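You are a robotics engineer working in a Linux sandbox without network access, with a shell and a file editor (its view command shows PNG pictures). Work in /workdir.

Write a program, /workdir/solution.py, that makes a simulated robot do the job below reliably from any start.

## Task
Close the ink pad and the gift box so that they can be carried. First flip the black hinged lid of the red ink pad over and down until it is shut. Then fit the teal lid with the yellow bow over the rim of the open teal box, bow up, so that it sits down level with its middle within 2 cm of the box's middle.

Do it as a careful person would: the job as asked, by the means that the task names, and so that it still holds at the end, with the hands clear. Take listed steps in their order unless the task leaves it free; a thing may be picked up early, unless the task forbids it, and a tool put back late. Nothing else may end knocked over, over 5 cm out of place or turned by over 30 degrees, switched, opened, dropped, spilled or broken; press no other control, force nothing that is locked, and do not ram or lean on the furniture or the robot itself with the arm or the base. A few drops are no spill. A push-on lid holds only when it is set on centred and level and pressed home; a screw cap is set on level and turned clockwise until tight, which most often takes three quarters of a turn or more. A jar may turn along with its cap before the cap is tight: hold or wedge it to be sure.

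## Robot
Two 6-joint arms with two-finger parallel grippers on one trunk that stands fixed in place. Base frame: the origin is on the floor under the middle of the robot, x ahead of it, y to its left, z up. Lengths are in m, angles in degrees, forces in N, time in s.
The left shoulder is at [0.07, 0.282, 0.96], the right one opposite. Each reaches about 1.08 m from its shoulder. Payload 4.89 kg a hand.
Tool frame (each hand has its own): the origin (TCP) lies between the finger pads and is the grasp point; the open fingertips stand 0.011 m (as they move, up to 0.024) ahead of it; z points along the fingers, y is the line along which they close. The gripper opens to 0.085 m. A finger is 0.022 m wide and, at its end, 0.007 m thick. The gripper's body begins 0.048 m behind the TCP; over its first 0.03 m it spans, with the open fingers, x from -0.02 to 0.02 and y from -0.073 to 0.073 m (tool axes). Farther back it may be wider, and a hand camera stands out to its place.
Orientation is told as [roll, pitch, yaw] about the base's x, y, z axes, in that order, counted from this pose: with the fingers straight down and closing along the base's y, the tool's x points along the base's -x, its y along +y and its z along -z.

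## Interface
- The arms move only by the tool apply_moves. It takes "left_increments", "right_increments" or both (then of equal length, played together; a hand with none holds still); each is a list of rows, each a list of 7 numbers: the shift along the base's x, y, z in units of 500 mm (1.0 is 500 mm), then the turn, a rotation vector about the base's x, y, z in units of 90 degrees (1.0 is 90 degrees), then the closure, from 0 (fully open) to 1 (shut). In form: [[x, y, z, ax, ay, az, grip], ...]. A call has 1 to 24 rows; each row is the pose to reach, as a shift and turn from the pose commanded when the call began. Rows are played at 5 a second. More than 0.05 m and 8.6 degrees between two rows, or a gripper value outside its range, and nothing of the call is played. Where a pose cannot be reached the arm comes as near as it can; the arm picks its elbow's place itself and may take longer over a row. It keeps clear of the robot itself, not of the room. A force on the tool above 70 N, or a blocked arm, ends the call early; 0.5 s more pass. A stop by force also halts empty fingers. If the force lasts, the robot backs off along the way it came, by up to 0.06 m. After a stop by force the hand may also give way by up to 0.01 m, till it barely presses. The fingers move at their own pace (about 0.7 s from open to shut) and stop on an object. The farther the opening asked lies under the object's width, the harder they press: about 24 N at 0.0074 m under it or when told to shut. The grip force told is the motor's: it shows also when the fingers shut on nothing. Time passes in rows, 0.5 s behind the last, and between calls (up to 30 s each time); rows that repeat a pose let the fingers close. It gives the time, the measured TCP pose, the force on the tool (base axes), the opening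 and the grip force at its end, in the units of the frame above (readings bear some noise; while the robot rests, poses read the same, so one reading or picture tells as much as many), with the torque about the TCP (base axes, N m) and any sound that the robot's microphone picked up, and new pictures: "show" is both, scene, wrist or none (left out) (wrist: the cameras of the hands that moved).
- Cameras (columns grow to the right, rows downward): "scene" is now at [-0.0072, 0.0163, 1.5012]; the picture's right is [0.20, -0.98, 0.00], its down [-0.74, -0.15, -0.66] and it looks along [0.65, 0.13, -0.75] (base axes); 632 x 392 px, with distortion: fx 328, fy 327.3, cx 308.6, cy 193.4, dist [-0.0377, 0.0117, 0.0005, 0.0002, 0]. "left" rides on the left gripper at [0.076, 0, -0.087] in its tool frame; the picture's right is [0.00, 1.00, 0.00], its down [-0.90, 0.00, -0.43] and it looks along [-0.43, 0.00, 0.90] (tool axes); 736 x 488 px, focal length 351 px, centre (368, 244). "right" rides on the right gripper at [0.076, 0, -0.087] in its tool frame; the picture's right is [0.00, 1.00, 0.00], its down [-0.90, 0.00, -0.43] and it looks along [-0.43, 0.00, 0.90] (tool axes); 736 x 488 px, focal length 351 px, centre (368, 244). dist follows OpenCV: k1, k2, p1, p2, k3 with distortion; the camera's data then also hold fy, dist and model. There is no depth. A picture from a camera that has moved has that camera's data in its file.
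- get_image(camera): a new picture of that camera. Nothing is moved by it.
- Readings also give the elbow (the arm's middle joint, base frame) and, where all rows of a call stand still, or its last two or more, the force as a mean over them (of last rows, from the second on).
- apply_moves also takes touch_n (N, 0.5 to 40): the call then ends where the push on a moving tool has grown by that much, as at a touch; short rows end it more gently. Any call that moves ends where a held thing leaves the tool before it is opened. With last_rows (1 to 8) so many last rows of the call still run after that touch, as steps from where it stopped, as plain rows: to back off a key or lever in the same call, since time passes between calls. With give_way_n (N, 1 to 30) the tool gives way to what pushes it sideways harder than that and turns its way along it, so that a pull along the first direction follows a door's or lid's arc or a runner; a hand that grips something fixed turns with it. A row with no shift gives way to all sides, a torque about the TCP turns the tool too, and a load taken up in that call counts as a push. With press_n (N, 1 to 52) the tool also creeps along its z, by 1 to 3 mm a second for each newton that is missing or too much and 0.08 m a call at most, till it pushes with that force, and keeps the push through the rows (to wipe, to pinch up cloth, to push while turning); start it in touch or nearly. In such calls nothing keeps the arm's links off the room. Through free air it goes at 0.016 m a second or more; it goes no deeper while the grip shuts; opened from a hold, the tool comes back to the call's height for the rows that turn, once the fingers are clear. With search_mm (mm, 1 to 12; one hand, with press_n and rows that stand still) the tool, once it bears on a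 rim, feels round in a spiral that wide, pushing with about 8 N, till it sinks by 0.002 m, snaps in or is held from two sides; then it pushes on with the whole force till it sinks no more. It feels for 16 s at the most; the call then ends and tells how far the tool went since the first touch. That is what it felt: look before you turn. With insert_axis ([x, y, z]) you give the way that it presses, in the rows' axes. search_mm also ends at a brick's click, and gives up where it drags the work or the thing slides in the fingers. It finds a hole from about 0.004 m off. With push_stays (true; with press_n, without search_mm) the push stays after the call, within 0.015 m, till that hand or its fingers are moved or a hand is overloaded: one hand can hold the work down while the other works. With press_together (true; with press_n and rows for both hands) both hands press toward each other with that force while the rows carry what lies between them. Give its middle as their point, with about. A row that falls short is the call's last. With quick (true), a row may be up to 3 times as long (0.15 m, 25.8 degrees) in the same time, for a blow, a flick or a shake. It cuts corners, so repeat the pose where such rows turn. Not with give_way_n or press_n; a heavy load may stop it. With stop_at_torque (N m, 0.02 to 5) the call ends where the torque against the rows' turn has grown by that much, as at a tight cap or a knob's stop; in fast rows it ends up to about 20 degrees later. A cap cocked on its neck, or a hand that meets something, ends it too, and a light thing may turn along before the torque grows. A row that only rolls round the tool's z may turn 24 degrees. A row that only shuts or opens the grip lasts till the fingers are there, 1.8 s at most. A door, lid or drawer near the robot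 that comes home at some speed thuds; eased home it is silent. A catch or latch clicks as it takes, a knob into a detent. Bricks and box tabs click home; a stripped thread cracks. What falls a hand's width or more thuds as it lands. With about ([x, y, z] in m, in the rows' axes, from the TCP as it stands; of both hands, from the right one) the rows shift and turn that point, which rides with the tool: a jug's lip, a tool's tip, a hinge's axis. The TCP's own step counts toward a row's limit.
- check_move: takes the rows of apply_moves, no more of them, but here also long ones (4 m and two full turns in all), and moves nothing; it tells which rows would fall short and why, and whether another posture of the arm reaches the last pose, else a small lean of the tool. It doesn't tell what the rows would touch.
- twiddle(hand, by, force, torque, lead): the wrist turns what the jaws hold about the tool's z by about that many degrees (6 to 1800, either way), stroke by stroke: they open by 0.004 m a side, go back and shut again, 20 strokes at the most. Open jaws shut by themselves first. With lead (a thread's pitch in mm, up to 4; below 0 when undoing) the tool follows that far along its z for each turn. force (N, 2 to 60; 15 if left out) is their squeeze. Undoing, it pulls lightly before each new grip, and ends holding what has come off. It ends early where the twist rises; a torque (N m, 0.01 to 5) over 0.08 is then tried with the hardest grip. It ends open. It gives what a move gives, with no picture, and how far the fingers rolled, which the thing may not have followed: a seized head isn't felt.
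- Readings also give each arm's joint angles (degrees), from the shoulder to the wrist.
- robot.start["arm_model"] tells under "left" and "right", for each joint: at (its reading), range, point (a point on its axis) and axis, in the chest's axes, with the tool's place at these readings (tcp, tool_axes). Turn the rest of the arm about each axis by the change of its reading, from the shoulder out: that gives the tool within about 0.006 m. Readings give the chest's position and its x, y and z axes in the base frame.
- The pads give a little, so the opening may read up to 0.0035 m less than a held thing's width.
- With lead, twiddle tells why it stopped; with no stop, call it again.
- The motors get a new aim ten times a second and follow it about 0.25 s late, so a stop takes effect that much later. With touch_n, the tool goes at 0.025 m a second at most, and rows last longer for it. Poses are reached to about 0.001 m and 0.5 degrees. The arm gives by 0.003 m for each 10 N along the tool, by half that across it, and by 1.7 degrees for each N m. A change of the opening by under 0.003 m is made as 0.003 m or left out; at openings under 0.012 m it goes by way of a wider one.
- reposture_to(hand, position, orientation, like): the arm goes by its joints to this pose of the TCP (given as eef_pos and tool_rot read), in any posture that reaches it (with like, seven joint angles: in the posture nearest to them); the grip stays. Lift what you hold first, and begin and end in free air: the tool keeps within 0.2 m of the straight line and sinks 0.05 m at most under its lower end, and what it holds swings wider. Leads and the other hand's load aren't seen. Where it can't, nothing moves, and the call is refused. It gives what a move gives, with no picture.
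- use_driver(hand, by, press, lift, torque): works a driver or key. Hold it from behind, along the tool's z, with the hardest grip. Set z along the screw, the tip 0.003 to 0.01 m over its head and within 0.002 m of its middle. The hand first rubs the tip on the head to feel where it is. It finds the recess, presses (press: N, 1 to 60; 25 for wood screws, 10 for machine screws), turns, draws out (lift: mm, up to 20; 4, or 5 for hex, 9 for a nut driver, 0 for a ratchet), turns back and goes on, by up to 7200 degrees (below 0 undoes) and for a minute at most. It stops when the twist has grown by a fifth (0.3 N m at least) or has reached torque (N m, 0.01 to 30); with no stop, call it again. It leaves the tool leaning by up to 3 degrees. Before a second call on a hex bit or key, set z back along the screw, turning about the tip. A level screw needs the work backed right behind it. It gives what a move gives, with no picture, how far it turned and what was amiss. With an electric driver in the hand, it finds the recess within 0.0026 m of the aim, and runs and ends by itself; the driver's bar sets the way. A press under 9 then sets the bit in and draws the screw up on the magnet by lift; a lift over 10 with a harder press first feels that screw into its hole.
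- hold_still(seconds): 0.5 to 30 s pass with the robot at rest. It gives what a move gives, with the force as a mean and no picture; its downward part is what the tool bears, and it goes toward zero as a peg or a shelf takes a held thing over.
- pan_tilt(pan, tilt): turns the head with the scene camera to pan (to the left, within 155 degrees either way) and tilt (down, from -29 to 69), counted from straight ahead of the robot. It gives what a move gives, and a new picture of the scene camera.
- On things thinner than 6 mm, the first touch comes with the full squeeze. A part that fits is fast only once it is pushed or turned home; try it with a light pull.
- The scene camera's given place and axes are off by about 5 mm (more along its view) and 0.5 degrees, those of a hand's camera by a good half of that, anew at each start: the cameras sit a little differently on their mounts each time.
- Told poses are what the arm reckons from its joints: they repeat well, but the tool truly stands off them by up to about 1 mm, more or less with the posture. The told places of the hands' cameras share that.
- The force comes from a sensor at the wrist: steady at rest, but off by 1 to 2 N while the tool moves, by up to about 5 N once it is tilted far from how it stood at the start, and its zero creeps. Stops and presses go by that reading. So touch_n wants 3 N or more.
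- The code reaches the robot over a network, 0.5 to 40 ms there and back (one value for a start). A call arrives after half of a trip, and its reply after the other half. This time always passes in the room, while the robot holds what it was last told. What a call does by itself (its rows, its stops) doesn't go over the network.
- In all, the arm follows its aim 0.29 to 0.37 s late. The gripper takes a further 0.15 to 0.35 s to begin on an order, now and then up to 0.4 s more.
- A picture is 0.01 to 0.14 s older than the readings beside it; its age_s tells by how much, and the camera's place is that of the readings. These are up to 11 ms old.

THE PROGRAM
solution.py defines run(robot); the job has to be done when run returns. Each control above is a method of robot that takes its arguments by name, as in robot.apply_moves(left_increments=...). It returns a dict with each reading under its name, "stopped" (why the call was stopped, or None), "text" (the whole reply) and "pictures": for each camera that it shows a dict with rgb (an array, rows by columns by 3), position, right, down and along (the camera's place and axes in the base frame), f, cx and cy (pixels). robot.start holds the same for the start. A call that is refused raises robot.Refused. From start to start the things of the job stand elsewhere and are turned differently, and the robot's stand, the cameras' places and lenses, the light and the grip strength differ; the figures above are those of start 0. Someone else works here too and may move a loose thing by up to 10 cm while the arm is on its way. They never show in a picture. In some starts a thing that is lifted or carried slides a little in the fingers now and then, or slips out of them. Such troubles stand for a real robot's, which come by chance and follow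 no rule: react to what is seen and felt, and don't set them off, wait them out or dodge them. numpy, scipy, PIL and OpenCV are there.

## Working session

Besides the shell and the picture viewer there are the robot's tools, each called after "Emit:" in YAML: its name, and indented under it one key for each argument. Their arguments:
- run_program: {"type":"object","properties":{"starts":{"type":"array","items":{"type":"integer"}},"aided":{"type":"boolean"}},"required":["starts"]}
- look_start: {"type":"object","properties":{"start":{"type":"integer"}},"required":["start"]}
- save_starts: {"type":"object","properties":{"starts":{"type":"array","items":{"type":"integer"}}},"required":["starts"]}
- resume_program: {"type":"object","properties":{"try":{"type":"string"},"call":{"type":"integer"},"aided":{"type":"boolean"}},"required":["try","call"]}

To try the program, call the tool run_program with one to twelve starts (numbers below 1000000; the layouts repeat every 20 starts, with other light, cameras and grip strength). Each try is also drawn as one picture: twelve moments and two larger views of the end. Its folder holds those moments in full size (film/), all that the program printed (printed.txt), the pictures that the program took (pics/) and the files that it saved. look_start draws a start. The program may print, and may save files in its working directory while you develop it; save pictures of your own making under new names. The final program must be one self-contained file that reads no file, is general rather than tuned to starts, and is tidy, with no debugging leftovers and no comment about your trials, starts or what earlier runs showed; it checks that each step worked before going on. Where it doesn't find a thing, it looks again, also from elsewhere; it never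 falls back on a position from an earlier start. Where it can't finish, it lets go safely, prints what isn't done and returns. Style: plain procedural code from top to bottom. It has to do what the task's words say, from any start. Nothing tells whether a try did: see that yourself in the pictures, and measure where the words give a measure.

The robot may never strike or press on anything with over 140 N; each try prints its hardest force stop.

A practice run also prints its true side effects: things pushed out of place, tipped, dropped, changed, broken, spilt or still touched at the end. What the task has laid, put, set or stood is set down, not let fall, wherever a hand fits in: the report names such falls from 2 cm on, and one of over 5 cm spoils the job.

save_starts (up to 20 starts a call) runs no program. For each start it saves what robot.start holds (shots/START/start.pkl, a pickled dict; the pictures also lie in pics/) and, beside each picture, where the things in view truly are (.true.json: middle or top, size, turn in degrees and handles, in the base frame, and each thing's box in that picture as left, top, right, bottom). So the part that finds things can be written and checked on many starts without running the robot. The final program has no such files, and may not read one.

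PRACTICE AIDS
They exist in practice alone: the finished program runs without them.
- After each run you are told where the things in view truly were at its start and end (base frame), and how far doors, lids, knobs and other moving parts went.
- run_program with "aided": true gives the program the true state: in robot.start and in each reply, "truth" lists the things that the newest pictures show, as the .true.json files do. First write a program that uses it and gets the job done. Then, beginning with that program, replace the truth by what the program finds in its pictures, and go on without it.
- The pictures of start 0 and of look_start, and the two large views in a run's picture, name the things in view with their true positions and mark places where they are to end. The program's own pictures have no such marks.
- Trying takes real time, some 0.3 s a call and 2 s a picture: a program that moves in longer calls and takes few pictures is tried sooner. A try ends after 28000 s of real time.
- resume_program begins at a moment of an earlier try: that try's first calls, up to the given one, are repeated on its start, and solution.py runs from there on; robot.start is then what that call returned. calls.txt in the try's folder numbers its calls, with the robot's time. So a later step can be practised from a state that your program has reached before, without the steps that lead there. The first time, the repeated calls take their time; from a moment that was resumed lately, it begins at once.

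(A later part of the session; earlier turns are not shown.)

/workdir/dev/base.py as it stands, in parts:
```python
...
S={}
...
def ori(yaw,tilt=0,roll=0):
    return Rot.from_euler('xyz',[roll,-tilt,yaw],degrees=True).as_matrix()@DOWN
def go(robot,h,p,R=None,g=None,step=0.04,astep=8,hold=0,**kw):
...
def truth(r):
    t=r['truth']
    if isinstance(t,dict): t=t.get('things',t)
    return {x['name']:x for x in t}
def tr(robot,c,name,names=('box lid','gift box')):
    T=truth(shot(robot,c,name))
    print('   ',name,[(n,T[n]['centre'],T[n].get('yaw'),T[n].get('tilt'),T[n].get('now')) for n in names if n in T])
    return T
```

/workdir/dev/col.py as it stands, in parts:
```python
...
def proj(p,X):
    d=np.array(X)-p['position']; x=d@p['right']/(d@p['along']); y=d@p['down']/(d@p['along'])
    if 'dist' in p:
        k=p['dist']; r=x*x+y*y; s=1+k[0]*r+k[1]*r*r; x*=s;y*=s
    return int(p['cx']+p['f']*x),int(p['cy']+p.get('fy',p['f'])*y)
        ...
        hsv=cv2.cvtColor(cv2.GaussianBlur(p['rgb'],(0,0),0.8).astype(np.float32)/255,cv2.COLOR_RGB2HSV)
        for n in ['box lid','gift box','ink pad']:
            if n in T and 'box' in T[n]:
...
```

View /tmp/a.png

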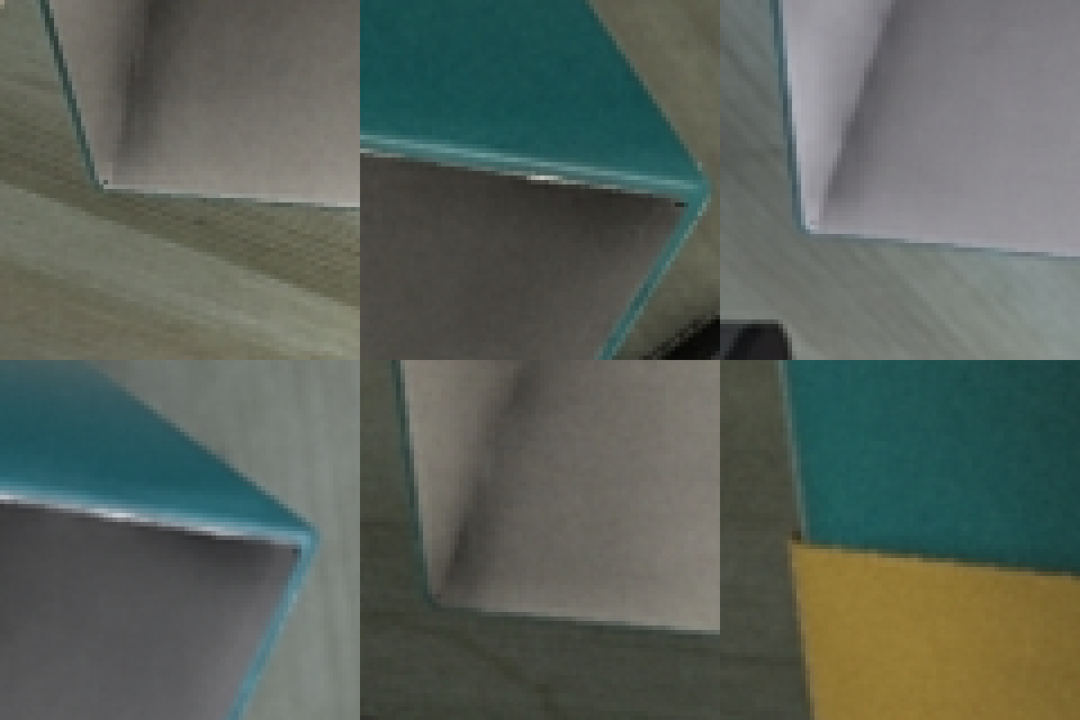

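```bash
cd /workdir && cat > dev/vis.py <<'E'
import cv2
import numpy as np
from scipy.ndimage import gaussian_filter1d, map_coordinates
from scipy.optimize import least_squares
from scipy.spatial.transform import Rotation

# Sizes in metres. A pose is (position, rotation matrix); a thing's origin is the middle of its foot.
TABLE_Z = 0.76
BOX_HALF, BOX_HEIGHT, BOX_WALL = 0.065, 0.0965, 0.0012
LID_HALF, LID_HEIGHT, LID_ROUND, LID_DEPTH = 0.069, 0.029, 0.004, 0.026
RIBBON_HALF, RIBBON_Z = 0.008, 0.0295
KNOT_Z, BOW_SKEW = 0.042, 8.0
FELT_HALF, FELT_Z = (0.031, 0.049), 0.010
HINGE, FLAP_LENGTH, FLAP_OPEN = np.array([0.035, 0.0, 0.008]), 0.074, 100.0
UP = np.array([0.0, 0.0, 1.0])
CORNERS = np.array([[1, 1], [-1, 1], [-1, -1], [1, -1]], float)


def turn(axis, degrees):
    return Rotation.from_rotvec(np.multiply(axis, degrees), degrees=True).as_matrix()


def place(pose, points):
    return np.asarray(points) @ pose[1].T + pose[0]


def make_view(picture):
    focal = np.array([picture["f"], picture.get("fy", picture["f"])])
    centre = np.array([picture["cx"], picture["cy"]]) - 0.5
    rgb = np.asarray(picture["rgb"], np.float32) / 255
    if picture.get("dist") is not None:
        lens = np.array([[focal[0], 0, centre[0]], [0, focal[1], centre[1]], [0, 0, 1]])
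        rgb = cv2.undistort(rgb, lens, np.asarray(picture["dist"], float))
    hue, sat, val = cv2.split(cv2.cvtColor(cv2.GaussianBlur(rgb, (0, 0), 0.7), cv2.COLOR_RGB2HSV))
    r, g, b = cv2.split(rgb)
    return {
        "eye": np.array(picture["position"], float),
        "axes": np.array([picture["right"], picture["down"], picture["along"]], float),
        "focal": focal, "centre": centre,
        "tealness": ((g + b) / 2 - r) / ((r + g + b) / 3 + 0.04),
        "hidden": np.zeros(r.shape, np.uint8),
    }


def project(view, points):
    local = (points - view["eye"]) @ view["axes"].T
    return local[..., :2] / np.maximum(local[..., 2:], 0.01) * view["focal"] + view["centre"]


def read(image, pixels, outside=0.0, order=1):
    return map_coordinates(image, [pixels[..., 1], pixels[..., 0]], order=order, cval=outside)


def lid_body():
    points = []
    for k, corner in enumerate(CORNERS):
        for around in np.radians(90 * k + np.linspace(0, 90, 5)):
            out = np.array([np.cos(around), np.sin(around)])
            points.append([*(corner * (LID_HALF - LID_ROUND) + LID_ROUND * out), LID_FOOT])
            for rise in np.radians(np.linspace(0, 90, 5)):
                points.append([*(corner * (LID_HALF - LID_ROUND) + LID_ROUND * np.cos(rise) * out),
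                               LID_HEIGHT - LID_ROUND * (1 - np.sin(rise))])
    return np.array(points)
LID_FOOT=0.0

def lid_edges(view, pose):
    body = lid_body()
    hull = cv2.convexHull(project(view, place(pose, body)).astype(np.float32), returnPoints=False).ravel()
    edges = [(body[i], body[j], (0, 0, LID_HEIGHT / 2), "step") for i, j in zip(hull, np.roll(hull, 1))
             if np.linalg.norm(body[i] - body[j]) > 0.015]
    for sx, sy in CORNERS:
        x = sx * RIBBON_HALF
        edges.append(((x, sy * 0.02, RIBBON_Z), (x, sy * 0.064, RIBBON_Z), (4 * x, sy * 0.04, RIBBON_Z), "step"))
    return edges


def box_edges(view, pose):
    eye = (view["eye"] - pose[0]) @ pose[1]
    facing = [eye[:2] @ (CORNERS[k - 1] + CORNERS[k]) / 2 - BOX_HALF for k in range(4)]
    middle = (0, 0, BOX_HEIGHT / 2)
    edges = []
    for k in range(4):
        a, b = CORNERS[k - 1], CORNERS[k]
        if facing[k] > 0.006:
            inner = BOX_HALF - BOX_WALL
            edges.append(((*a * inner, BOX_HEIGHT), (*b * inner, BOX_HEIGHT), (*a * BOX_HALF, 0), "step"))
            edges.append(((*a * BOX_HALF, 0), (*b * BOX_HALF, 0), middle, "step"))
        elif facing[k] < -0.002:
            crest = BOX_CREST
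            edges.append(((*a * crest, BOX_HEIGHT), (*b * crest, BOX_HEIGHT), middle, "line"))
        if facing[k] * facing[(k + 1) % 4] < 0 and max(facing[k], facing[(k + 1) % 4]) > 0.015:
            edges.append(((*b * BOX_CORNER, 0), (*b * BOX_CORNER, BOX_HEIGHT), middle, "step"))
    return edges
BOX_CREST=0.0644
BOX_CORNER=0.065

def pad_edges(view, pose):
    felt = np.c_[CORNERS * FELT_HALF, np.full(4, FELT_Z)]
    return [(felt[k - 1], felt[k], (felt[k - 1] + felt[k]) * [0.6, 0.6, 0.5], "step") for k in range(4)]


def find_edge_points(view, edges, pose, span):
    points, normals, is_line = [], [], []
    for a, b, teal_side, kind in edges:
        pa, pb, side = project(view, place(pose, [a, b, teal_side]))
        length = np.linalg.norm(pb - pa)
        normal = np.array([pa[1] - pb[1], pb[0] - pa[0]]) / max(length, 1e-6)
        count = int(np.clip(length / 10, 2, 40))
        points += list(np.linspace(a, b, count + 2)[1:-1])
        normals += [normal * np.sign(normal @ (side - pa))] * count
        is_line += [kind == "line"] * count
    points, normals, is_line = np.array(points), np.array(normals), np.array(is_line)
    pixels = project(view, place(pose, points))
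    seen = np.all([read(view["hidden"], pixels + s * normals, 1, 0) == 0 for s in (-5, 0, 5)], axis=0)
    points, normals, is_line, pixels = points[seen], normals[seen], is_line[seen], pixels[seen]
    steps = np.arange(-span - 4, span + 4.1, 0.25)
    across = pixels[:, None] + steps[:, None] * normals[:, None]
    along = (normals[:, ::-1] * [1, -1])[:, None]
    profile = np.mean([read(view["tealness"], across + s * along, np.nan) for s in np.arange(-4.5, 4.6, 1.5)], axis=0)
    step = gaussian_filter1d(profile, 5, order=1, truncate=3) * 12
    line = (gaussian_filter1d(profile, 3) - gaussian_filter1d(profile, 8, truncate=2)) * 10
    strength = np.nan_to_num(np.where(is_line[:, None], line, step))
    strength[(read(view["hidden"], across, 1, 0) > 0) | (np.abs(steps) > span)] = 0
    best = np.argmax(strength * (1 - 0.4 * (steps / span) ** 2), axis=1)
    found = (strength[np.arange(len(best)), best] > 0.12) & (np.abs(steps[best]) < span - 0.2)
    return points[found], normals[found], (pixels + steps[best, None] * normals)[found], len(points)


def nudged(pose, change):
    return pose[0] + change[:3] / 1000, turn(change[3:], 1) @ pose[1]


def fit_edges(view, edges_of, guess, slack, spans=(20, 10, 5, 3)):
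    change = np.zeros(6)
    for span in spans:
        pose = nudged(guess, change)
        points, normals, targets, sought = find_edge_points(view, edges_of(view, pose), pose, span)
        if len(points) < 8:
            return guess, 0.0, sought

        def misses(c):
            return np.sum((project(view, place(nudged(guess, c), points)) - targets) * normals, axis=1)

        weights = np.ones(len(points))
        for scale in (span / 2, span / 4, span / 5):
            change = least_squares(lambda c: np.r_[misses(c) * weights, 3 * c / slack], change, method="lm").x
            weights = 1 / (1 + (misses(change) / scale) ** 2)
    return nudged(guess, change), np.sum(np.abs(misses(change)) < 1.2) / sought, sought
E
cat > dev/calib.py <<'E'
import sys,pickle; sys.path.insert(0,'dev')
import vis; from vis import *
np.set_printoptions(precision=2,suppress=True,linewidth=200)
def tp(t,off=0): return np.array([*t['centre'][:2],0.76]),turn(UP,t['yaw']+off)
def calib(thing,edges_of,names,runs,ok,off=0,get=None,set_=None):
    G=[]
    for r in runs:
        g={}
        for s in pickle.load(open(f'runs/{r}/shots.pkl','rb')):
            T={t['name']:t for t in s['truth']}
            if s['cam']!='scene' and thing in T and ok(s): g.setdefault(tuple(T[thing]['centre']),[]).append((make_view(s['pic']),tp(T[thing],off),s))
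        G+=[(r,v) for v in g.values() if len(v)>=2]
    def setp(x):
        for n,v in zip(names,x):
            if n=='FX': vis.FELT_HALF=(v/1000,vis.FELT_HALF[1])
            elif n=='FY': vis.FELT_HALF=(vis.FELT_HALF[0],v/1000)
            else: setattr(vis,n,v/1000)
    x0=np.array([vis.FELT_HALF['XY'.index(n[1])] if n in('FX','FY') else getattr(vis,n) for n in names])*1000
    X=np.r_[x0,np.zeros(9*len(G))]; n=len(names)
    for it in range(4):
        setp(X[:n]); D=[]
        for gi,(r,vs) in enumerate(G):
            for v,p,s in vs:
                pose,q,ns=fit_edges(v,edges_of,p,np.array([10,10,10,3,3,5.]))
                E=edges_of(v,pose)
                P,N,Q,_=find_edge_points(v,E,pose,4)
                J=[]
                for k in range(n):
                    x=X[:n].copy(); x[k]+=1e-4; setp(x); P2=find_edge_points(v,edges_of(v,pose),pose,4)[0]
                    i=np.argmin(np.linalg.norm(P[:,None]-P2[None],axis=2),axis=1); d=(P2[i]-P)/1e-4; d[np.abs(d).max(1)>0.01]=0; J.append(d)
                setp(X[:n]); D.append((gi,v,p,P,N,Q,np.array(J)))
                if it==3: print(r,s['name'],round(q,2),ns,(pose[0]-p[0])*1000,Rotation.from_matrix(pose[1]@p[1].T).as_rotvec(degrees=True))
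        xs=X[:n].copy()
        def res(X):
            o=[]
            for gi,v,p,P,N,Q,J in D:
                c=X[n+9*gi:n+9*gi+9]
                w=dict(v,eye=v['eye']+c[:3]@v['axes']/1000,axes=turn(c[3:6],1)@v['axes'])
                pp=nudged(p,np.array([c[6],c[7],0,0,0,c[8]]))
                o.append(np.sum((project(w,place(pp,P+np.tensordot(X[:n]-xs,J,1)))-Q)*N,1))
            o.append((X[n:].reshape(-1,9)/[3,3,3,.3,.3,.3,.5,.5,.3]).ravel()*0.5); o.append((X[:n]-x0)/10)
            return np.concatenate(o)
        sol=least_squares(res,X,loss='soft_l1',f_scale=0.5); X=sol.x
        print(dict(zip(names,X[:n].round(2).tolist())),np.median(np.abs(sol.fun)))
    for (r,_),c in zip(G,X[n:].reshape(-1,9)): print(r,c)
R=['002_start0','003_start0','003_start1','004_start1','005_start10','005_start9','005_start2']
if __name__=='__main__':
  calib('box lid',lid_edges,['LID_HALF','LID_HEIGHT','LID_ROUND','RIBBON_HALF','RIBBON_Z','LID_FOOT'],R,lambda s:s['name'].startswith('lid') or s['name']=='touch')
  calib('gift box',box_edges,['BOX_HALF','BOX_HEIGHT','BOX_WALL','BOX_CREST','BOX_CORNER'],R,lambda s:s['name'].startswith('box'))
  calib('ink pad',pad_edges,['FX','FY','FELT_Z'],R,lambda s:s['name'].startswith('pad') or s['name'] in('behind','arc95'),90)
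E
time python3 dev/calib.py
```

```text
{'LID_HALF': 69.82, 'LID_HEIGHT': 30.97, 'LID_ROUND': 4.46, 'RIBBON_HALF': 9.25, 'RIBBON_Z': 30.58, 'LID_FOOT': -0.28} 0.20833903122619785
{'LID_HALF': 69.81, 'LID_HEIGHT': 31.02, 'LID_ROUND': 4.71, 'RIBBON_HALF': 9.42, 'RIBBON_Z': 30.35, 'LID_FOOT': -0.68} 0.22374027326436483
{'LID_HALF': 69.81, 'LID_HEIGHT': 30.96, 'LID_ROUND': 4.75, 'RIBBON_HALF': 9.44, 'RIBBON_Z': 30.25, 'LID_FOOT': -0.8} 0.21605107028245596
002_start0 lid near90 0.9 157 [ 0.43  2.22 -2.79] [-0.09 -0.01  0.04]
002_start0 lid side90 0.87 105 [ 0.6   2.77 -0.66] [ 0.06 -0.06 -0.18]
002_start0 lid side 0.92 95 [ 6.73 -0.96 -1.77] [-0.4   0.47 -0.19]
003_start0 lid 0.96 98 [ 3.41 -1.99 -3.73] [-0.29 -0.09 -0.27]
003_start0 lid 0.95 124 [ 3.54 -1.42 -3.74] [-0.33  0.1  -0.24]
003_start0 lid 0.95 128 [ 3.49 -1.34 -3.79] [-0.29  0.2  -0.16]
003_start0 lid 0.87 135 [ 3.41 -1.25 -3.85] [-0.4   0.1  -0.28]
003_start0 touch 0.78 168 [ 3.4  -1.16 -3.35] [-0.38  0.07 -0.25]
003_start1 lid 0.94 102 [-4.77  4.22  5.52] [0.08 0.02 0.12]
003_start1 lid 0.95 132 [-4.7   4.21  5.28] [0.16 0.19 0.08]
003_start1 lid 0.91 138 [-4.56  4.08  5.24] [0.22 0.2  0.07]
003_start1 lid 0.91 145 [-4.58  4.16  5.21] [0.29 0.06 0.17]
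003_start1 touch 0.77 188 [-4.46  4.17  5.35] [0.18 0.14 0.11]
004_start1 lid 0.95 101 [-5.43  3.53  5.24] [0.04 0.02 0.14]
004_start1 lid 0.95 133 [-5.34  3.29  5.24] [0.12 0.11 0.11]
004_start1 lid 0.93 139 [-5.32  3.54  5.31] [0.18 0.15 0.09]
004_start1 lid 0.92 147 [-5.36  3.63  5.31] [0.18 0.13 0.08]
004_start1 touch 0.77 188 [-5.06  3.4   5.48] [0.13 0.22 0.07]
005_start10 lid 0.92 85 [ 4.93 -5.07  0.71] [ 0.28 -0.   -0.27]
005_start10 lid 0.92 118 [ 5.04 -5.54  0.82] [ 0.14 -0.03 -0.33]
005_start10 lid 0.9 125 [ 5.03 -5.66  0.75] [ 0.15 -0.03 -0.33]
005_start10 touch 0.84 172 [ 5.15 -5.59  0.76] [ 0.05  0.05 -0.38]
005_start9 lid 0.95 97 [-0.82  1.32 -3.94] [ 0.15  0.14 -0.85]
005_start9 lid 0.92 131 [-1.06  0.78 -3.66] [-0.25 -0.32 -1.06]
005_start9 lid 0.87 137 [-0.99  0.84 -3.69] [-0.19 -0.31 -1.05]
005_start9 touch 0.75 172 [-0.99  0.95 -4.12] [-0.02 -0.25 -0.88]
005_start2 lid 0.92 107 [-2.45 -3.48  4.45] [-0.15 -0.1  -0.76]
005_start2 lid 0.94 142 [-1.68 -3.56  4.18] [-0.23  0.1  -0.62]
005_start2 touch 0.77 186 [-1.45 -3.81  4.13] [-0.22  0.01 -0.66]
{'LID_HALF': 69.81, 'LID_HEIGHT': 30.96, 'LID_ROUND': 4.73, 'RIBBON_HALF': 9.44, 'RIBBON_Z': 30.24, 'LID_FOOT': -0.85} 0.21853812304166959
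002_start0 [-0.65 -2.53 -5.05  0.28 -0.39 -0.03  1.2  -1.25  0.14]
003_start0 [ 0.8  -1.67 -4.53  0.16 -0.41  0.02 -0.01 -0.01 -0.06]
003_start1 [ 3.17  1.78  6.9   0.11 -0.14 -0.05 -0.08  0.02  0.11]
004_start1 [ 3.49  1.52  6.93  0.18 -0.12 -0.11  0.01  0.14  0.03]
005_start10 [ 0.64 -5.25 -5.84  0.12 -0.13  0.19 -0.2  -0.12 -0.14]
005_start9 [-1.96  1.8  -3.86 -0.05 -0.48  0.32 -0.11 -0.07 -0.33]
005_start2 [-0.34 -0.06  5.57  0.05 -0.25  0.38 -0.34 -0.21 -0.17]
{'BOX_HALF': 64.72, 'BOX_HEIGHT': 100.75, 'BOX_WALL': 0.32, 'BOX_CREST': 64.73, 'BOX_CORNER': 64.89} 0.21506436186956868
{'BOX_HALF': 64.97, 'BOX_HEIGHT': 98.5, 'BOX_WALL': 0.68, 'BOX_CREST': 64.71, 'BOX_CORNER': 64.78} 0.2085600227640869
{'BOX_HALF': 64.99, 'BOX_HEIGHT': 98.67, 'BOX_WALL': 0.69, 'BOX_CREST': 64.72, 'BOX_CORNER': 64.77} 0.20931470879548916
002_start0 box top 1.0 86 [ 4.22 -0.53 -4.25] [ 0.44 -0.82  0.75]
002_start0 box near 0.89 126 [ 3.   -2.08 -3.5 ] [-0.31  0.01  0.82]
003_start0 box top 1.0 86 [ 5.6  -0.32 -4.6 ] [ 0.47 -1.08  0.79]
003_start0 box near 0.96 110 [ 3.23 -1.53 -3.92] [-0.1  -0.28  0.71]
003_start1 box top 1.0 91 [-4.99 -2.03  4.07] [ 0.17 -0.21  0.33]
003_start1 box near 1.0 119 [-5.69 -3.15  3.99] [-0.07 -0.19  0.32]
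004_start1 box top 1.0 92 [-6.1  -2.13  4.76] [0.08 0.06 0.3 ]
004_start1 box near 1.0 119 [-5.78 -3.47  4.38] [-0.06 -0.18  0.3 ]
005_start10 box top 1.0 87 [6.13 2.44 0.25] [ 0.05 -0.06  0.38]
005_start10 box near 0.97 109 [6.61 2.49 0.41] [ 0.02 -0.03  0.26]
005_start9 box top 0.81 110 [ 0.    0.34 -4.84] [ 0.01 -0.36 -0.37]
005_start9 box near 0.87 126 [-0.15  0.56 -5.04] [-0.07 -0.34 -0.32]
005_start2 box top 0.87 112 [-4.38  0.28  3.88] [ 0.15 -0.16  0.08]
005_start2 box near 0.94 126 [-4.61  0.41  3.73] [ 0.   0.2 -0. ]
{'BOX_HALF': 64.97, 'BOX_HEIGHT': 98.55, 'BOX_WALL': 0.68, 'BOX_CREST': 64.7, 'BOX_CORNER': 64.74} 0.21218728868955902
002_start0 [ 3.68 -0.59 -4.02  0.02  0.38 -0.14  0.12 -0.03  0.6 ]
003_start0 [ 2.55  1.91 -4.42 -0.75  0.17 -0.39 -0.02 -0.12  0.33]
003_start1 [ 5.9   3.81  6.26 -0.29  0.71 -0.45 -0.1  -0.06 -0.39]
004_start1 [ 6.86  2.91  6.59  0.02  1.   -1.14 -0.1  -0.05 -1.16]
005_start10 [ 1.93 -4.47 -5.05  0.13 -0.17  0.51  0.11  0.02  0.79]
005_start9 [-2.57  3.22 -3.8  -0.07 -0.6   0.34 -0.05  0.01  0.32]
005_start2 [-1.84  0.21  5.71  0.16 -0.41  0.43 -0.06  0.04  0.61]
{'FX': 30.86, 'FY': 50.86, 'FELT_Z': 10.44} 0.2334561126737307
{'FX': 30.97, 'FY': 51.17, 'FELT_Z': 10.75} 0.24773752073176086
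{'FX': 30.96, 'FY': 51.16, 'FELT_Z': 10.78} 0.24506674806824486
002_start0 pad top 1.0 46 [-6.58 -2.62  7.86] [ 0.03 -0.52 -0.02]
002_start0 pad near 1.0 62 [-6.33 -2.66  5.72] [-0.15 -0.79  0.01]
002_start0 pad side 1.0 46 [-4.43 10.36  3.46] [-1.6  -0.03  0.3 ]
002_start0 pad top shut 1.0 46 [-6.73 -2.53  7.62] [ 0.03 -0.64  0.12]
003_start0 pad top 1.0 56 [-5.92 -3.79  4.95] [ 0.2  -0.19 -0.02]
003_start0 behind 1.0 50 [-6.64 -3.02  5.04] [-0.09 -0.35  0.05]
003_start0 arc95 1.0 74 [-6.53 -2.82  4.6 ] [-0.   -0.15  0.  ]
003_start1 pad top 1.0 55 [-4.91 -0.18  1.33] [-0.   -0.12  0.09]
003_start1 behind 1.0 50 [-4.91 -0.04  1.17] [ 0.07 -0.16 -0.03]
003_start1 arc95 1.0 72 [-4.87 -0.07  2.15] [ 0.03 -0.14  0.03]
{'FX': 30.96, 'FY': 51.17, 'FELT_Z': 10.8} 0.24108446798890176
002_start0 [ 3.89  2.68  9.21 -0.05  0.   -0.38 -0.47  1.86 -0.31]
003_start0 [ 1.03  5.01  7.58 -0.46 -0.35 -0.73 -0.15  0.   -0.5 ]
003_start1 [-0.29  3.82  3.65 -0.07 -0.12 -0.   -0.1   0.01  0.08]
real	0m29.412s
user	0m35.655s
sys	0m0.603s
```

```bash
cd /workdir && cat dev/base.py > solution.py; cat >> solution.py <<'E'
import builtins
def print(*a,**k): pass
def run(robot):
    S['r']=robot.start
    T=truth(robot.start)
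    go(robot,'left',[0.45,0.5,1.05],ori(0)); go(robot,'right',[0.45,-0.5,1.05],ori(0))
    robot.pan_tilt(pan=0,tilt=42); T.update(tr(robot,'scene','scene')); tr(robot,'left','park'); tr(robot,'right','park')
    H=np.array(T['ink pad lid']['pivot'])
    for y,t,z in [(0,10,.93),(-90,0,.9),(70,15,.9),(0,0,.88)]:
        go(robot,'left',[H[0]-0.02,H[1],z],ori(y,t)); T.update(tr(robot,'left','pad'))
    go(robot,'left',[0.45,0.5,1.05],ori(0),g=0)
    for y,t,z in [(0,15,1.0),(0,15,.93),(-90,0,.93),(90,10,.93),(0,30,.93),(0,0,.93)]:
        B=np.array(T['gift box']['centre']); yb=(T['gift box']['yaw']+8-30+45)%90-45+30
        go(robot,'right',[B[0],B[1],z],ori(yb+y,t)); T.update(tr(robot,'right','box'))
    for y,t,z in [(0,15,.94),(0,15,.87),(-90,0,.85),(90,10,.85),(0,30,.84),(0,15,.83),(0,0,.82)]:
        B=np.array(T['box lid']['centre']); yb=(T['box lid']['yaw']+8-20+45)%90-45+20
        go(robot,'right',[B[0],B[1],z],ori(yb+y,t)); T.update(tr(robot,'right','lid'))
    go(robot,'right',[B[0],B[1],1.0])
E
```

```text
(no output)
```

Emit:
run_program:
  starts: [14,17,18]
  aided: true

```text
start 14: the program ran to its end; ended at 64 s after 42 calls; force stops 0; side effects: none; picture: runs/007_start14/film.png
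truly, at the start (base frame, m): ink pad lid middle [0.848, 0.14, 0.803], turned to 100.3 degrees (shut 0.0, open 180.0); box lid middle [0.788, -0.325, 0.786], turned -72.0 degrees; gift box middle [0.694, -0.072, 0.808], turned -15.0 degrees; ink pad middle [0.802, 0.14, 0.766], turned -90.0 degrees
truly, at the end (base frame, m): ink pad lid middle [0.848, 0.14, 0.803], turned to 100.3 degrees (shut 0.0, open 180.0); box lid middle [0.788, -0.325, 0.786], turned -72.0 degrees; gift box middle [0.694, -0.072, 0.808], turned -15.0 degrees; green envelope end middle [0.946, -0.279, 0.76], turned to 0.1 degrees (shut 0.0, open 70.0); gift envelope middle [1.02, -0.275, 0.76], turned 3.0 degrees; green envelope end middle [1.094, -0.271, 0.761], turned to -0.6 degrees (shut 0.0, open 70.0); gift tag middle [1.04, -0.1, 0.76], turned -82.0 degrees
truly, parts that move: ink pad lid turns from 0 (shut) to 180 (open) degrees: 100.3 at the start, 100.3 to 100.3 on the way, 100.3 at the end; orange envelope end turns from 0 (shut) to 70 (open) degrees: -0.6 at the start, -0.6 to -0.6 on the way, -0.6 at the end; orange envelope end turns from 0 (shut) to 70 (open) degrees: 0.1 at the start, 0.1 to 0.1 on the way, 0.1 at the end; orange envelope flap turns from 0 (shut) to 178 (open) degrees: -0 at the start, -0 to -0 on the way, -0 at the end; green envelope end turns from 0 (shut) to 70 (open) degrees: 0.1 at the start, 0.1 to 0.1 on the way, 0.1 at the end; green envelope end turns from 0 (shut) to 70 (open) degrees: 0.1 at the start, 0.1 to 0.1 on the way, 0.1 at the end; green envelope end turns from 0 (shut) to 70 (open) degrees: -0.6 at the start, -0.6 to -0.6 on the way, -0.6 at the end

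start 17: the program ran to its end; ended at 58 s after 42 calls; force stops 0; side effects: none; picture: runs/007_start17/film.png
truly, at the start (base frame, m): ink pad lid middle [0.848, 0.24, 0.803], turned to 100.3 degrees (shut 0.0, open 180.0); box lid middle [0.778, -0.21, 0.786], turned -163.0 degrees; gift box middle [0.76, -0.015, 0.808], turned 3.0 degrees; ink pad middle [0.802, 0.24, 0.766], turned -90.0 degrees
truly, at the end (base frame, m): ink pad lid middle [0.848, 0.24, 0.803], turned to 100.3 degrees (shut 0.0, open 180.0); box lid middle [0.726, -0.179, 0.786], turned -162.0 degrees; gift box middle [0.76, -0.015, 0.808], turned 3.0 degrees; green envelope end middle [0.946, -0.179, 0.76], turned to 0.1 degrees (shut 0.0, open 70.0); gift envelope middle [1.02, -0.175, 0.76], turned 3.0 degrees; gift tag middle [1.04, 0.0, 0.76], turned -82.0 degrees; green envelope end middle [1.094, -0.171, 0.761], turned to -0.6 degrees (shut 0.0, open 70.0)
truly, parts that move: ink pad lid turns from 0 (shut) to 180 (open) degrees: 100.3 at the start, 100.3 to 100.3 on the way, 100.3 at the end; orange envelope end turns from 0 (shut) to 70 (open) degrees: -0.6 at the start, -0.6 to -0.6 on the way, -0.6 at the end; orange envelope end turns from 0 (shut) to 70 (open) degrees: 0.1 at the start, 0.1 to 0.1 on the way, 0.1 at the end; orange envelope flap turns from 0 (shut) to 178 (open) degrees: -0 at the start, -0 to -0 on the way, -0 at the end; green envelope end turns from 0 (shut) to 70 (open) degrees: 0.1 at the start, 0.1 to 0.1 on the way, 0.1 at the end; green envelope end turns from 0 (shut) to 70 (open) degrees: -0.6 at the start, -0.6 to -0.6 on the way, -0.6 at the end; orange envelope end turns from 0 (shut) to 70 (open) degrees: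 -0.6 at the start, -0.6 to -0.6 on the way, -0.6 at the end

start 18: the program ran to its end; ended at 57 s after 42 calls; force stops 0; side effects: none; picture: runs/007_start18/film.png
truly, at the start (base frame, m): ink pad lid middle [0.848, 0.24, 0.803], turned to 100.3 degrees (shut 0.0, open 180.0); box lid middle [0.78, -0.224, 0.786], turned 42.0 degrees; gift box middle [0.729, -0.015, 0.808], turned 9.0 degrees; ink pad middle [0.802, 0.24, 0.766], turned -90.0 degrees
truly, at the end (base frame, m): ink pad lid middle [0.848, 0.24, 0.803], turned to 100.3 degrees (shut 0.0, open 180.0); box lid middle [0.78, -0.224, 0.786], turned 42.0 degrees; gift box middle [0.729, -0.015, 0.808], turned 9.0 degrees; green envelope end middle [0.946, -0.179, 0.76], turned to 0.1 degrees (shut 0.0, open 70.0); gift envelope middle [1.02, -0.175, 0.76], turned 3.0 degrees; green envelope end middle [1.094, -0.171, 0.761], turned to -0.6 degrees (shut 0.0, open 70.0); gift tag middle [1.04, 0.0, 0.76], turned -82.0 degrees
truly, parts that move: ink pad lid turns from 0 (shut) to 180 (open) degrees: 100.3 at the start, 100.3 to 100.3 on the way, 100.3 at the end; orange envelope end turns from 0 (shut) to 70 (open) degrees: -0.6 at the start, -0.6 to -0.6 on the way, -0.6 at the end; orange envelope end turns from 0 (shut) to 70 (open) degrees: 0.1 at the start, 0.1 to 0.1 on the way, 0.1 at the end; orange envelope flap turns from 0 (shut) to 178 (open) degrees: -0 at the start, -0 to -0 on the way, -0 at the end; green envelope end turns from 0 (shut) to 70 (open) degrees: 0.1 at the start, 0.1 to 0.1 on the way, 0.1 at the end; green envelope end turns from 0 (shut) to 70 (open) degrees: 0.1 at the start, 0.1 to 0.1 on the way, 0.1 at the end; green envelope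 end turns from 0 (shut) to 70 (open) degrees: -0.6 at the start, -0.6 to -0.6 on the way, -0.6 at the end
```

```bash
cd /workdir && python3 - <<'E'
import pickle
from PIL import Image
W=Image.new('RGB',(1440,800))
S=pickle.load(open('/workdir/runs/007_start17/shots.pkl','rb'))
W.paste(Image.fromarray(S[1]['pic']['rgb']).resize((480,318)),(0,0))
W.paste(Image.fromarray(S[2]['pic']['rgb']).resize((480,318)),(480,0))
W.paste(Image.fromarray(S[0]['pic']['rgb']).resize((480,298)),(960,0))
W.paste(Image.fromarray(S[1]['pic']['rgb']).crop((128,285,608,445)).resize((1440,480),Image.NEAREST),(0,320))
W.save('/tmp/a.png')
E
```

```text
(no output)
```

View /tmp/a.png

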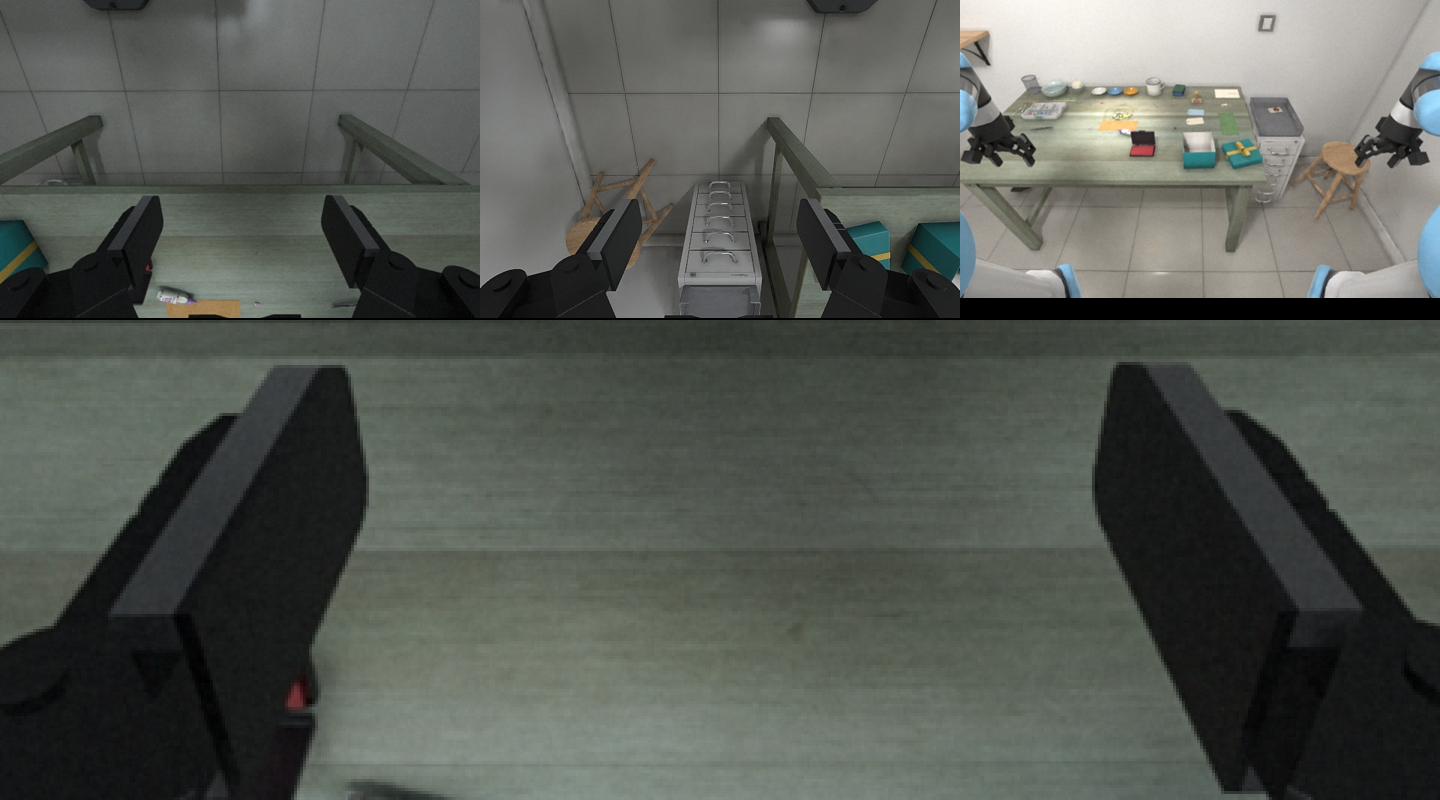

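```bash
cd /workdir && cat > dev/calib2.py <<'E'
import sys,pickle; sys.path.insert(0,'dev')
import vis; from vis import *
np.set_printoptions(precision=2,suppress=True,linewidth=200)
def tp(t,off=0): return np.array([*t['centre'][:2],0.76]),turn(UP,t['yaw']+off)
names=['LID_HALF','LID_HEIGHT','LID_ROUND','RIBBON_HALF','RIBBON_Z','LID_FOOT','BOX_HALF','BOX_HEIGHT','BOX_WALL','BOX_CREST','BOX_CORNER','FX','FY','FELT_Z']
x0=np.array([69.8,30.9,4.7,9.4,30.3,-.5,65,97.5,.7,64.7,64.7,31,51.1,10.8])
def setp(x):
    for n,v in zip(names,x):
        if n=='FX': vis.FELT_HALF=(v/1000,vis.FELT_HALF[1])
        elif n=='FY': vis.FELT_HALF=(vis.FELT_HALF[0],v/1000)
        else: setattr(vis,n,v/1000)
V=[];M={};O={}
for r in ['007_start14','007_start17','007_start18','002_start0','003_start0','003_start1','005_start10','005_start9','005_start2']:
    for s in pickle.load(open(f'runs/{r}/shots.pkl','rb')):
        T={t['name']:t for t in s['truth']}
        k={'lid':('box lid',lid_edges,0),'box':('gift box',box_edges,0),'pad':('ink pad',pad_edges,90)}.get(s['name'][:3])
        if k and k[0] in T and s['name']!='lid near':
            st=r.split('start')[1]
            V.append((M.setdefault((st,s['cam']),len(M)),O.setdefault((st,tuple(T[k[0]]['centre'])),len(O)),make_view(s['pic']),tp(T[k[0]],k[2]),k[1],r+s['name']))
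n=len(names); m=6*len(M); X=np.r_[x0,np.zeros(m+3*len(O))]
def cam(v,c): return dict(v,eye=v['eye']+c[:3]@v['axes']/1000,axes=turn(c[3:6],1)@v['axes'])
for it in range(3):
    setp(X[:n]); D=[]
    for mi,oi,v,p,eo,nm in V:
        pose,q,ns=fit_edges(v,eo,p,np.array([10,10,10,3,3,5.]),(30,15,8,5,3))
        if q<0.6: print('skip',nm,q); continue
        P,N,Q,_=find_edge_points(v,eo(v,pose),pose,4); J=[]
        for k in range(n):
            x=X[:n].copy(); x[k]+=1e-4; setp(x); P2=find_edge_points(v,eo(v,pose),pose,4)[0]
            i=np.argmin(np.linalg.norm(P[:,None]-P2[None],axis=2),axis=1); d=(P2[i]-P)/1e-4; d[np.abs(d).max(1)>0.01]=0; J.append(d)
        setp(X[:n]); D.append((mi,oi,v,p,P,N,Q,np.array(J)))
    xs=X[:n].copy()
    def res(X):
        o=[]
        for mi,oi,v,p,P,N,Q,J in D:
            c=X[n+m+3*oi:][:3]
            o.append(np.sum((project(cam(v,X[n+6*mi:][:6]),place(nudged(p,np.array([c[0],c[1],0,0,0,c[2]])),P+np.tensordot(X[:n]-xs,J,1)))-Q)*N,1))
        o+=[(X[n:n+m].reshape(-1,6)/[4,4,4,.3,.3,.3]).ravel(),(X[n+m:].reshape(-1,3)/[.7,.7,.4]).ravel(),(X[:n]-x0)/10]
        return np.concatenate(o)
    sol=least_squares(res,X,loss='soft_l1',f_scale=0.7,max_nfev=12); X=sol.x
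    print(dict(zip(names,X[:n].round(2).tolist())),np.median(np.abs(sol.fun)))
for k,i in M.items(): print(k,X[n+6*i:][:6])
print(X[n+m:].reshape(-1,3).T)
pickle.dump({k:X[n+6*i:][:6] for k,i in M.items()},open('dev/mounts.pkl','wb'))
setp(X[:n])
for mi,oi,v,p,eo,nm in V[:17]:
    pose,q,ns=fit_edges(cam(v,X[n+6*mi:][:6]),eo,p,np.array([10,10,10,3,3,5.]))
    print(nm,round(q,2),ns,(pose[0]-p[0])*1000,Rotation.from_matrix(pose[1]@p[1].T).as_rotvec(degrees=True))
E
time python3 dev/calib2.py
```

```text
{'LID_HALF': 69.8, 'LID_HEIGHT': 31.05, 'LID_ROUND': 4.68, 'RIBBON_HALF': 9.42, 'RIBBON_Z': 30.6, 'LID_FOOT': -0.27, 'BOX_HALF': 65.07, 'BOX_HEIGHT': 97.68, 'BOX_WALL': 0.6, 'BOX_CREST': 64.93, 'BOX_CORNER': 65.14, 'FX': 31.75, 'FY': 51.55, 'FELT_Z': 11.0} 1.249101109855579
{'LID_HALF': 69.77, 'LID_HEIGHT': 31.6, 'LID_ROUND': 4.64, 'RIBBON_HALF': 9.38, 'RIBBON_Z': 31.21, 'LID_FOOT': 0.93, 'BOX_HALF': 65.25, 'BOX_HEIGHT': 97.8, 'BOX_WALL': 0.86, 'BOX_CREST': 65.04, 'BOX_CORNER': 65.12, 'FX': 31.74, 'FY': 51.6, 'FELT_Z': 11.27} 0.43247653559881455
{'LID_HALF': 69.82, 'LID_HEIGHT': 31.4, 'LID_ROUND': 5.45, 'RIBBON_HALF': 9.39, 'RIBBON_Z': 30.6, 'LID_FOOT': 0.88, 'BOX_HALF': 65.29, 'BOX_HEIGHT': 97.44, 'BOX_WALL': 0.83, 'BOX_CREST': 64.89, 'BOX_CORNER': 65.09, 'FX': 31.85, 'FY': 51.83, 'FELT_Z': 9.69} 0.31283060724631634
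('14', 'left') [-0.05  0.28 -2.88 -0.76  0.05 -0.09]
('14', 'right') [-2.89 -3.14  2.   -0.05 -0.16 -0.08]
('17', 'left') [-0.18  0.17  0.69 -0.11  0.25 -0.58]
('17', 'right') [-0.15 -1.08 -2.86 -0.42 -0.19 -0.08]
('18', 'left') [ 0.66 -0.48  2.99 -0.35 -0.31 -0.12]
('18', 'right') [-0.64 -0.23  4.26 -0.06 -0.35  0.42]
('0', 'right') [ 1.01 -0.56 -4.2  -0.12 -0.06 -0.34]
('0', 'left') [ 1.62  2.16  4.1   0.28 -0.7  -0.51]
('1', 'left') [ 0.04  0.69 -0.58  0.94 -0.02 -0.04]
('1', 'right') [ 3.1   1.16  6.18 -0.08  0.18 -0.12]
('10', 'left') [ 0.24  0.4  -1.92 -0.22 -0.4  -0.05]
('10', 'right') [ 0.94 -3.67 -3.45  0.05 -0.16  0.37]
('9', 'left') [-0.12  0.85 -2.57  0.03  0.14  0.  ]
('9', 'right') [-1.28  2.47 -3.35 -0.12 -0.34  0.15]
('2', 'left') [-0.01 -0.3   0.65  0.06 -0.   -0.02]
('2', 'right') [-0.82 -0.79  5.39  0.13 -0.23  0.24]
[[-2.89 -0.59 -1.01 -2.29 -0.12 -0.36 -0.16 -2.13  0.1   0.12  0.35  0.17  0.24 -1.03 -0.25 -1.88 -1.54  0.6   2.35  1.58  0.62 -0.57 -0.54 -0.09 -0.81 -0.09 -0.39]
 [-0.23 -1.19 -1.11 -0.5  -0.18 -0.23 -0.08  0.52  0.25  0.37 -0.97 -0.94 -0.86  2.16 -0.03 -1.    1.25 -0.15  0.59 -1.25  0.08  0.07  0.23  0.01  0.47 -0.37 -0.87]
 [-0.32  0.09  0.35 -0.46 -0.3   0.58  0.54 -0.03  0.32 -0.22 -0.52 -0.21  0.51 -0.11  0.04  0.14 -0.03 -0.06  0.7   0.06  0.08  0.   -0.63  0.02  0.35  0.24 -0.34]]
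007_start14pad 1.0 48 [-3.56 -0.2   1.14] [-0.03 -1.44 -0.4 ]
007_start14pad 1.0 46 [-2.74 -0.86 -0.72] [ 0.34  0.05 -0.36]
007_start14pad 1.0 52 [-2.6   0.68 -1.38] [ 0.04  0.14 -0.11]
007_start14pad 0.96 54 [-3.07 -0.38  0.01] [-0.06 -1.27 -0.34]
007_start14box 1.0 96 [-0.89 -1.47  0.23] [-0.24  0.09 -0.03]
007_start14box 0.98 143 [-0.95 -1.42  0.13] [-0.19  0.2   0.04]
007_start14box 0.78 117 [-0.47 -3.15 -0.19] [-1.15 -0.12  0.11]
007_start14box 0.88 140 [-0.36 -1.39  0.09] [-0.12 -0.1   0.06]
007_start14box 0.98 112 [-0.45 -1.31 -0.17] [-0.18 -0.03  0.06]
007_start14box 0.98 118 [-0.66 -1.44  0.4 ] [-0.19  0.03  0.05]
007_start14lid 0.95 95 [-0.9  -0.96  0.23] [-0.14  0.75  0.33]
007_start14lid 0.94 134 [-1.03 -1.07  0.  ] [-0.07  0.43  0.38]
007_start14lid 0.91 139 [-0.98 -1.24 -0.1 ] [-0.06  0.06  0.42]
007_start14lid 0.95 146 [-1.1  -0.98 -0.04] [0.06 0.34 0.43]
007_start14lid 0.94 126 [-1.3  -1.28 -0.33] [-0.22  0.25  0.34]
007_start14lid 0.89 158 [-1.17 -1.1  -0.16] [-0.2   0.23  0.29]
007_start14lid 0.84 162 [-0.57 -1.07  0.03] [-0.18  0.43  0.38]
real	1m2.176s
user	1m7.908s
sys	0m0.848s
```

```bash
cd /workdir && python3 - <<'E'
s=open('dev/calib2.py').read()
s=s.replace("def tp(t,off=0): return np.array([*t['centre'][:2],0.76])","def tp(t,off=0): return np.array([*t['centre'][:2],0.76])-[0.002*(off>0),0,0]")
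s=s.replace("    sol=least_squares(res,X,loss='soft_l1',f_scale=0.7,max_nfev=12); X=sol.x\n","""    for j in range(4):
        f=res(X); J=np.array([(res(X+1e-3*e)-f)/1e-3 for e in np.eye(len(X))]).T
        w=np.ones(len(f)); k=len(f)-len(X)
        for _ in range(4):
            d=np.linalg.lstsq(J*w[:,None],-f*w,rcond=None)[0]; w[:k]=0.3/np.sqrt(1+((f+J@d)[:k]/0.6)**2)
        X=X+d
""").replace("sol.fun","res(X)")
open('dev/calib2.py','w').write(s)
E
time python3 dev/calib2.py
```

```text
{'LID_HALF': 69.92, 'LID_HEIGHT': 31.5, 'LID_ROUND': 5.79, 'RIBBON_HALF': 9.4, 'RIBBON_Z': 30.56, 'LID_FOOT': 1.31, 'BOX_HALF': 65.44, 'BOX_HEIGHT': 97.37, 'BOX_WALL': 0.91, 'BOX_CREST': 64.93, 'BOX_CORNER': 65.12, 'FX': 31.7, 'FY': 51.83, 'FELT_Z': 10.1} 0.2866147454974616
{'LID_HALF': 69.92, 'LID_HEIGHT': 31.48, 'LID_ROUND': 5.76, 'RIBBON_HALF': 9.39, 'RIBBON_Z': 30.57, 'LID_FOOT': 1.38, 'BOX_HALF': 65.45, 'BOX_HEIGHT': 97.36, 'BOX_WALL': 0.94, 'BOX_CREST': 64.93, 'BOX_CORNER': 65.13, 'FX': 31.7, 'FY': 51.8, 'FELT_Z': 10.21} 0.2992887211287811
{'LID_HALF': 69.93, 'LID_HEIGHT': 31.39, 'LID_ROUND': 5.7, 'RIBBON_HALF': 9.4, 'RIBBON_Z': 30.5, 'LID_FOOT': 1.29, 'BOX_HALF': 65.55, 'BOX_HEIGHT': 97.36, 'BOX_WALL': 0.99, 'BOX_CREST': 64.91, 'BOX_CORNER': 65.16, 'FX': 31.72, 'FY': 51.82, 'FELT_Z': 10.1} 0.29082303795761727
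('14', 'left') [-0.22 -2.15 -3.42 -0.1  -0.02  0.03]
('14', 'right') [-2.59 -3.18  1.98 -0.05 -0.07 -0.14]
('17', 'left') [-0.65  0.14  0.73 -0.04  0.01 -0.07]
('17', 'right') [ 0.21 -1.38 -2.87 -0.34 -0.07 -0.16]
('18', 'left') [ 1.73 -1.71  2.76 -0.03 -0.03  0.  ]
('18', 'right') [-0.1  -0.42  4.2  -0.02 -0.17  0.26]
('0', 'right') [ 1.36 -0.72 -4.25 -0.09 -0.12 -0.17]
('0', 'left') [ 2.84  1.83  4.4   0.06 -0.05 -0.03]
('1', 'left') [ 0.2   2.29  0.41  0.05 -0.   -0.01]
('1', 'right') [ 3.91  2.19  6.77  0.02  0.05 -0.1 ]
('10', 'left') [ 1.77 -1.73 -3.86 -0.06 -0.04 -0.01]
('10', 'right') [ 1.78 -4.86 -5.09  0.04  0.04  0.09]
('9', 'left') [-0.7   0.06 -5.47 -0.04  0.02 -0.01]
('9', 'right') [-1.19  2.2  -3.49 -0.07 -0.2   0.21]
('2', 'left') [ 0.03 -1.64  0.19 -0.03  0.   -0.01]
('2', 'right') [-0.69 -0.12  5.82  0.08 -0.11  0.12]
[[-0.6  -0.51 -1.03 -0.   -0.09 -0.33 -0.14 -0.02  0.12  0.07  0.22 -0.24  0.08 -0.17 -0.07 -0.24 -0.01  0.11  0.54  0.25  0.1  -0.14 -0.07  0.04 -0.01  0.2   0.  ]
 [-0.24 -1.13 -1.05 -0.45 -0.11 -0.21 -0.04  0.31  0.29  0.34 -0.4  -0.74 -0.37  0.24 -0.01 -0.06 -0.08 -0.05 -0.25  0.4   0.02 -0.2   0.25 -0.    0.31  0.01 -0.24]
 [-0.05 -0.01  0.23  0.01 -0.37  0.26  0.38 -0.01  0.08 -0.39 -0.27 -0.04  0.47 -0.    0.01  0.16  0.01 -0.02  0.24 -0.23  0.02 -0.02 -0.43  0.01  0.13  0.08 -0.39]]
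007_start14pad 1.0 48 [-1.3  -0.26  1.13] [-0.02 -1.78 -0.26]
007_start14pad 1.0 46 [-0.64 -0.87  0.05] [ 0.22  0.1  -0.29]
007_start14pad 1.0 52 [-0.59  0.41 -0.95] [0.15 0.13 0.04]
007_start14pad 0.96 54 [-1.26 -0.36  0.23] [ 0.   -1.83 -0.19]
007_start14box 1.0 96 [-0.72 -1.44  0.14] [-0.21  0.04 -0.12]
007_start14box 0.99 142 [-0.81 -1.45  0.13] [-0.24  0.17 -0.06]
007_start14box 0.78 117 [-0.46 -3.17 -0.16] [-1.13 -0.14  0.03]
007_start14box 0.87 141 [-0.37 -1.36  0.1 ] [-0.15 -0.11 -0.03]
007_start14box 0.98 112 [-0.39 -1.23 -0.16] [-0.17 -0.02 -0.04]
007_start14box 0.98 118 [-0.5  -1.53  0.31] [-0.24 -0.02 -0.02]
007_start14lid 0.95 95 [-0.86 -0.94  0.11] [-0.16  0.72  0.23]
007_start14lid 0.94 132 [-1.03 -1.02 -0.03] [-0.09  0.4   0.27]
007_start14lid 0.91 139 [-0.95 -1.29 -0.17] [-0.08  0.12  0.33]
007_start14lid 0.95 146 [-1.16 -0.96 -0.06] [0.07 0.3  0.34]
007_start14lid 0.9 126 [-1.4  -1.21 -0.31] [-0.22  0.24  0.24]
007_start14lid 0.88 158 [-1.21 -1.04 -0.16] [-0.22  0.2   0.19]
007_start14lid 0.83 160 [-0.54 -1.    0.01] [-0.23  0.45  0.3 ]
real	0m57.138s
user	1m0.865s
sys	0m0.843s
```

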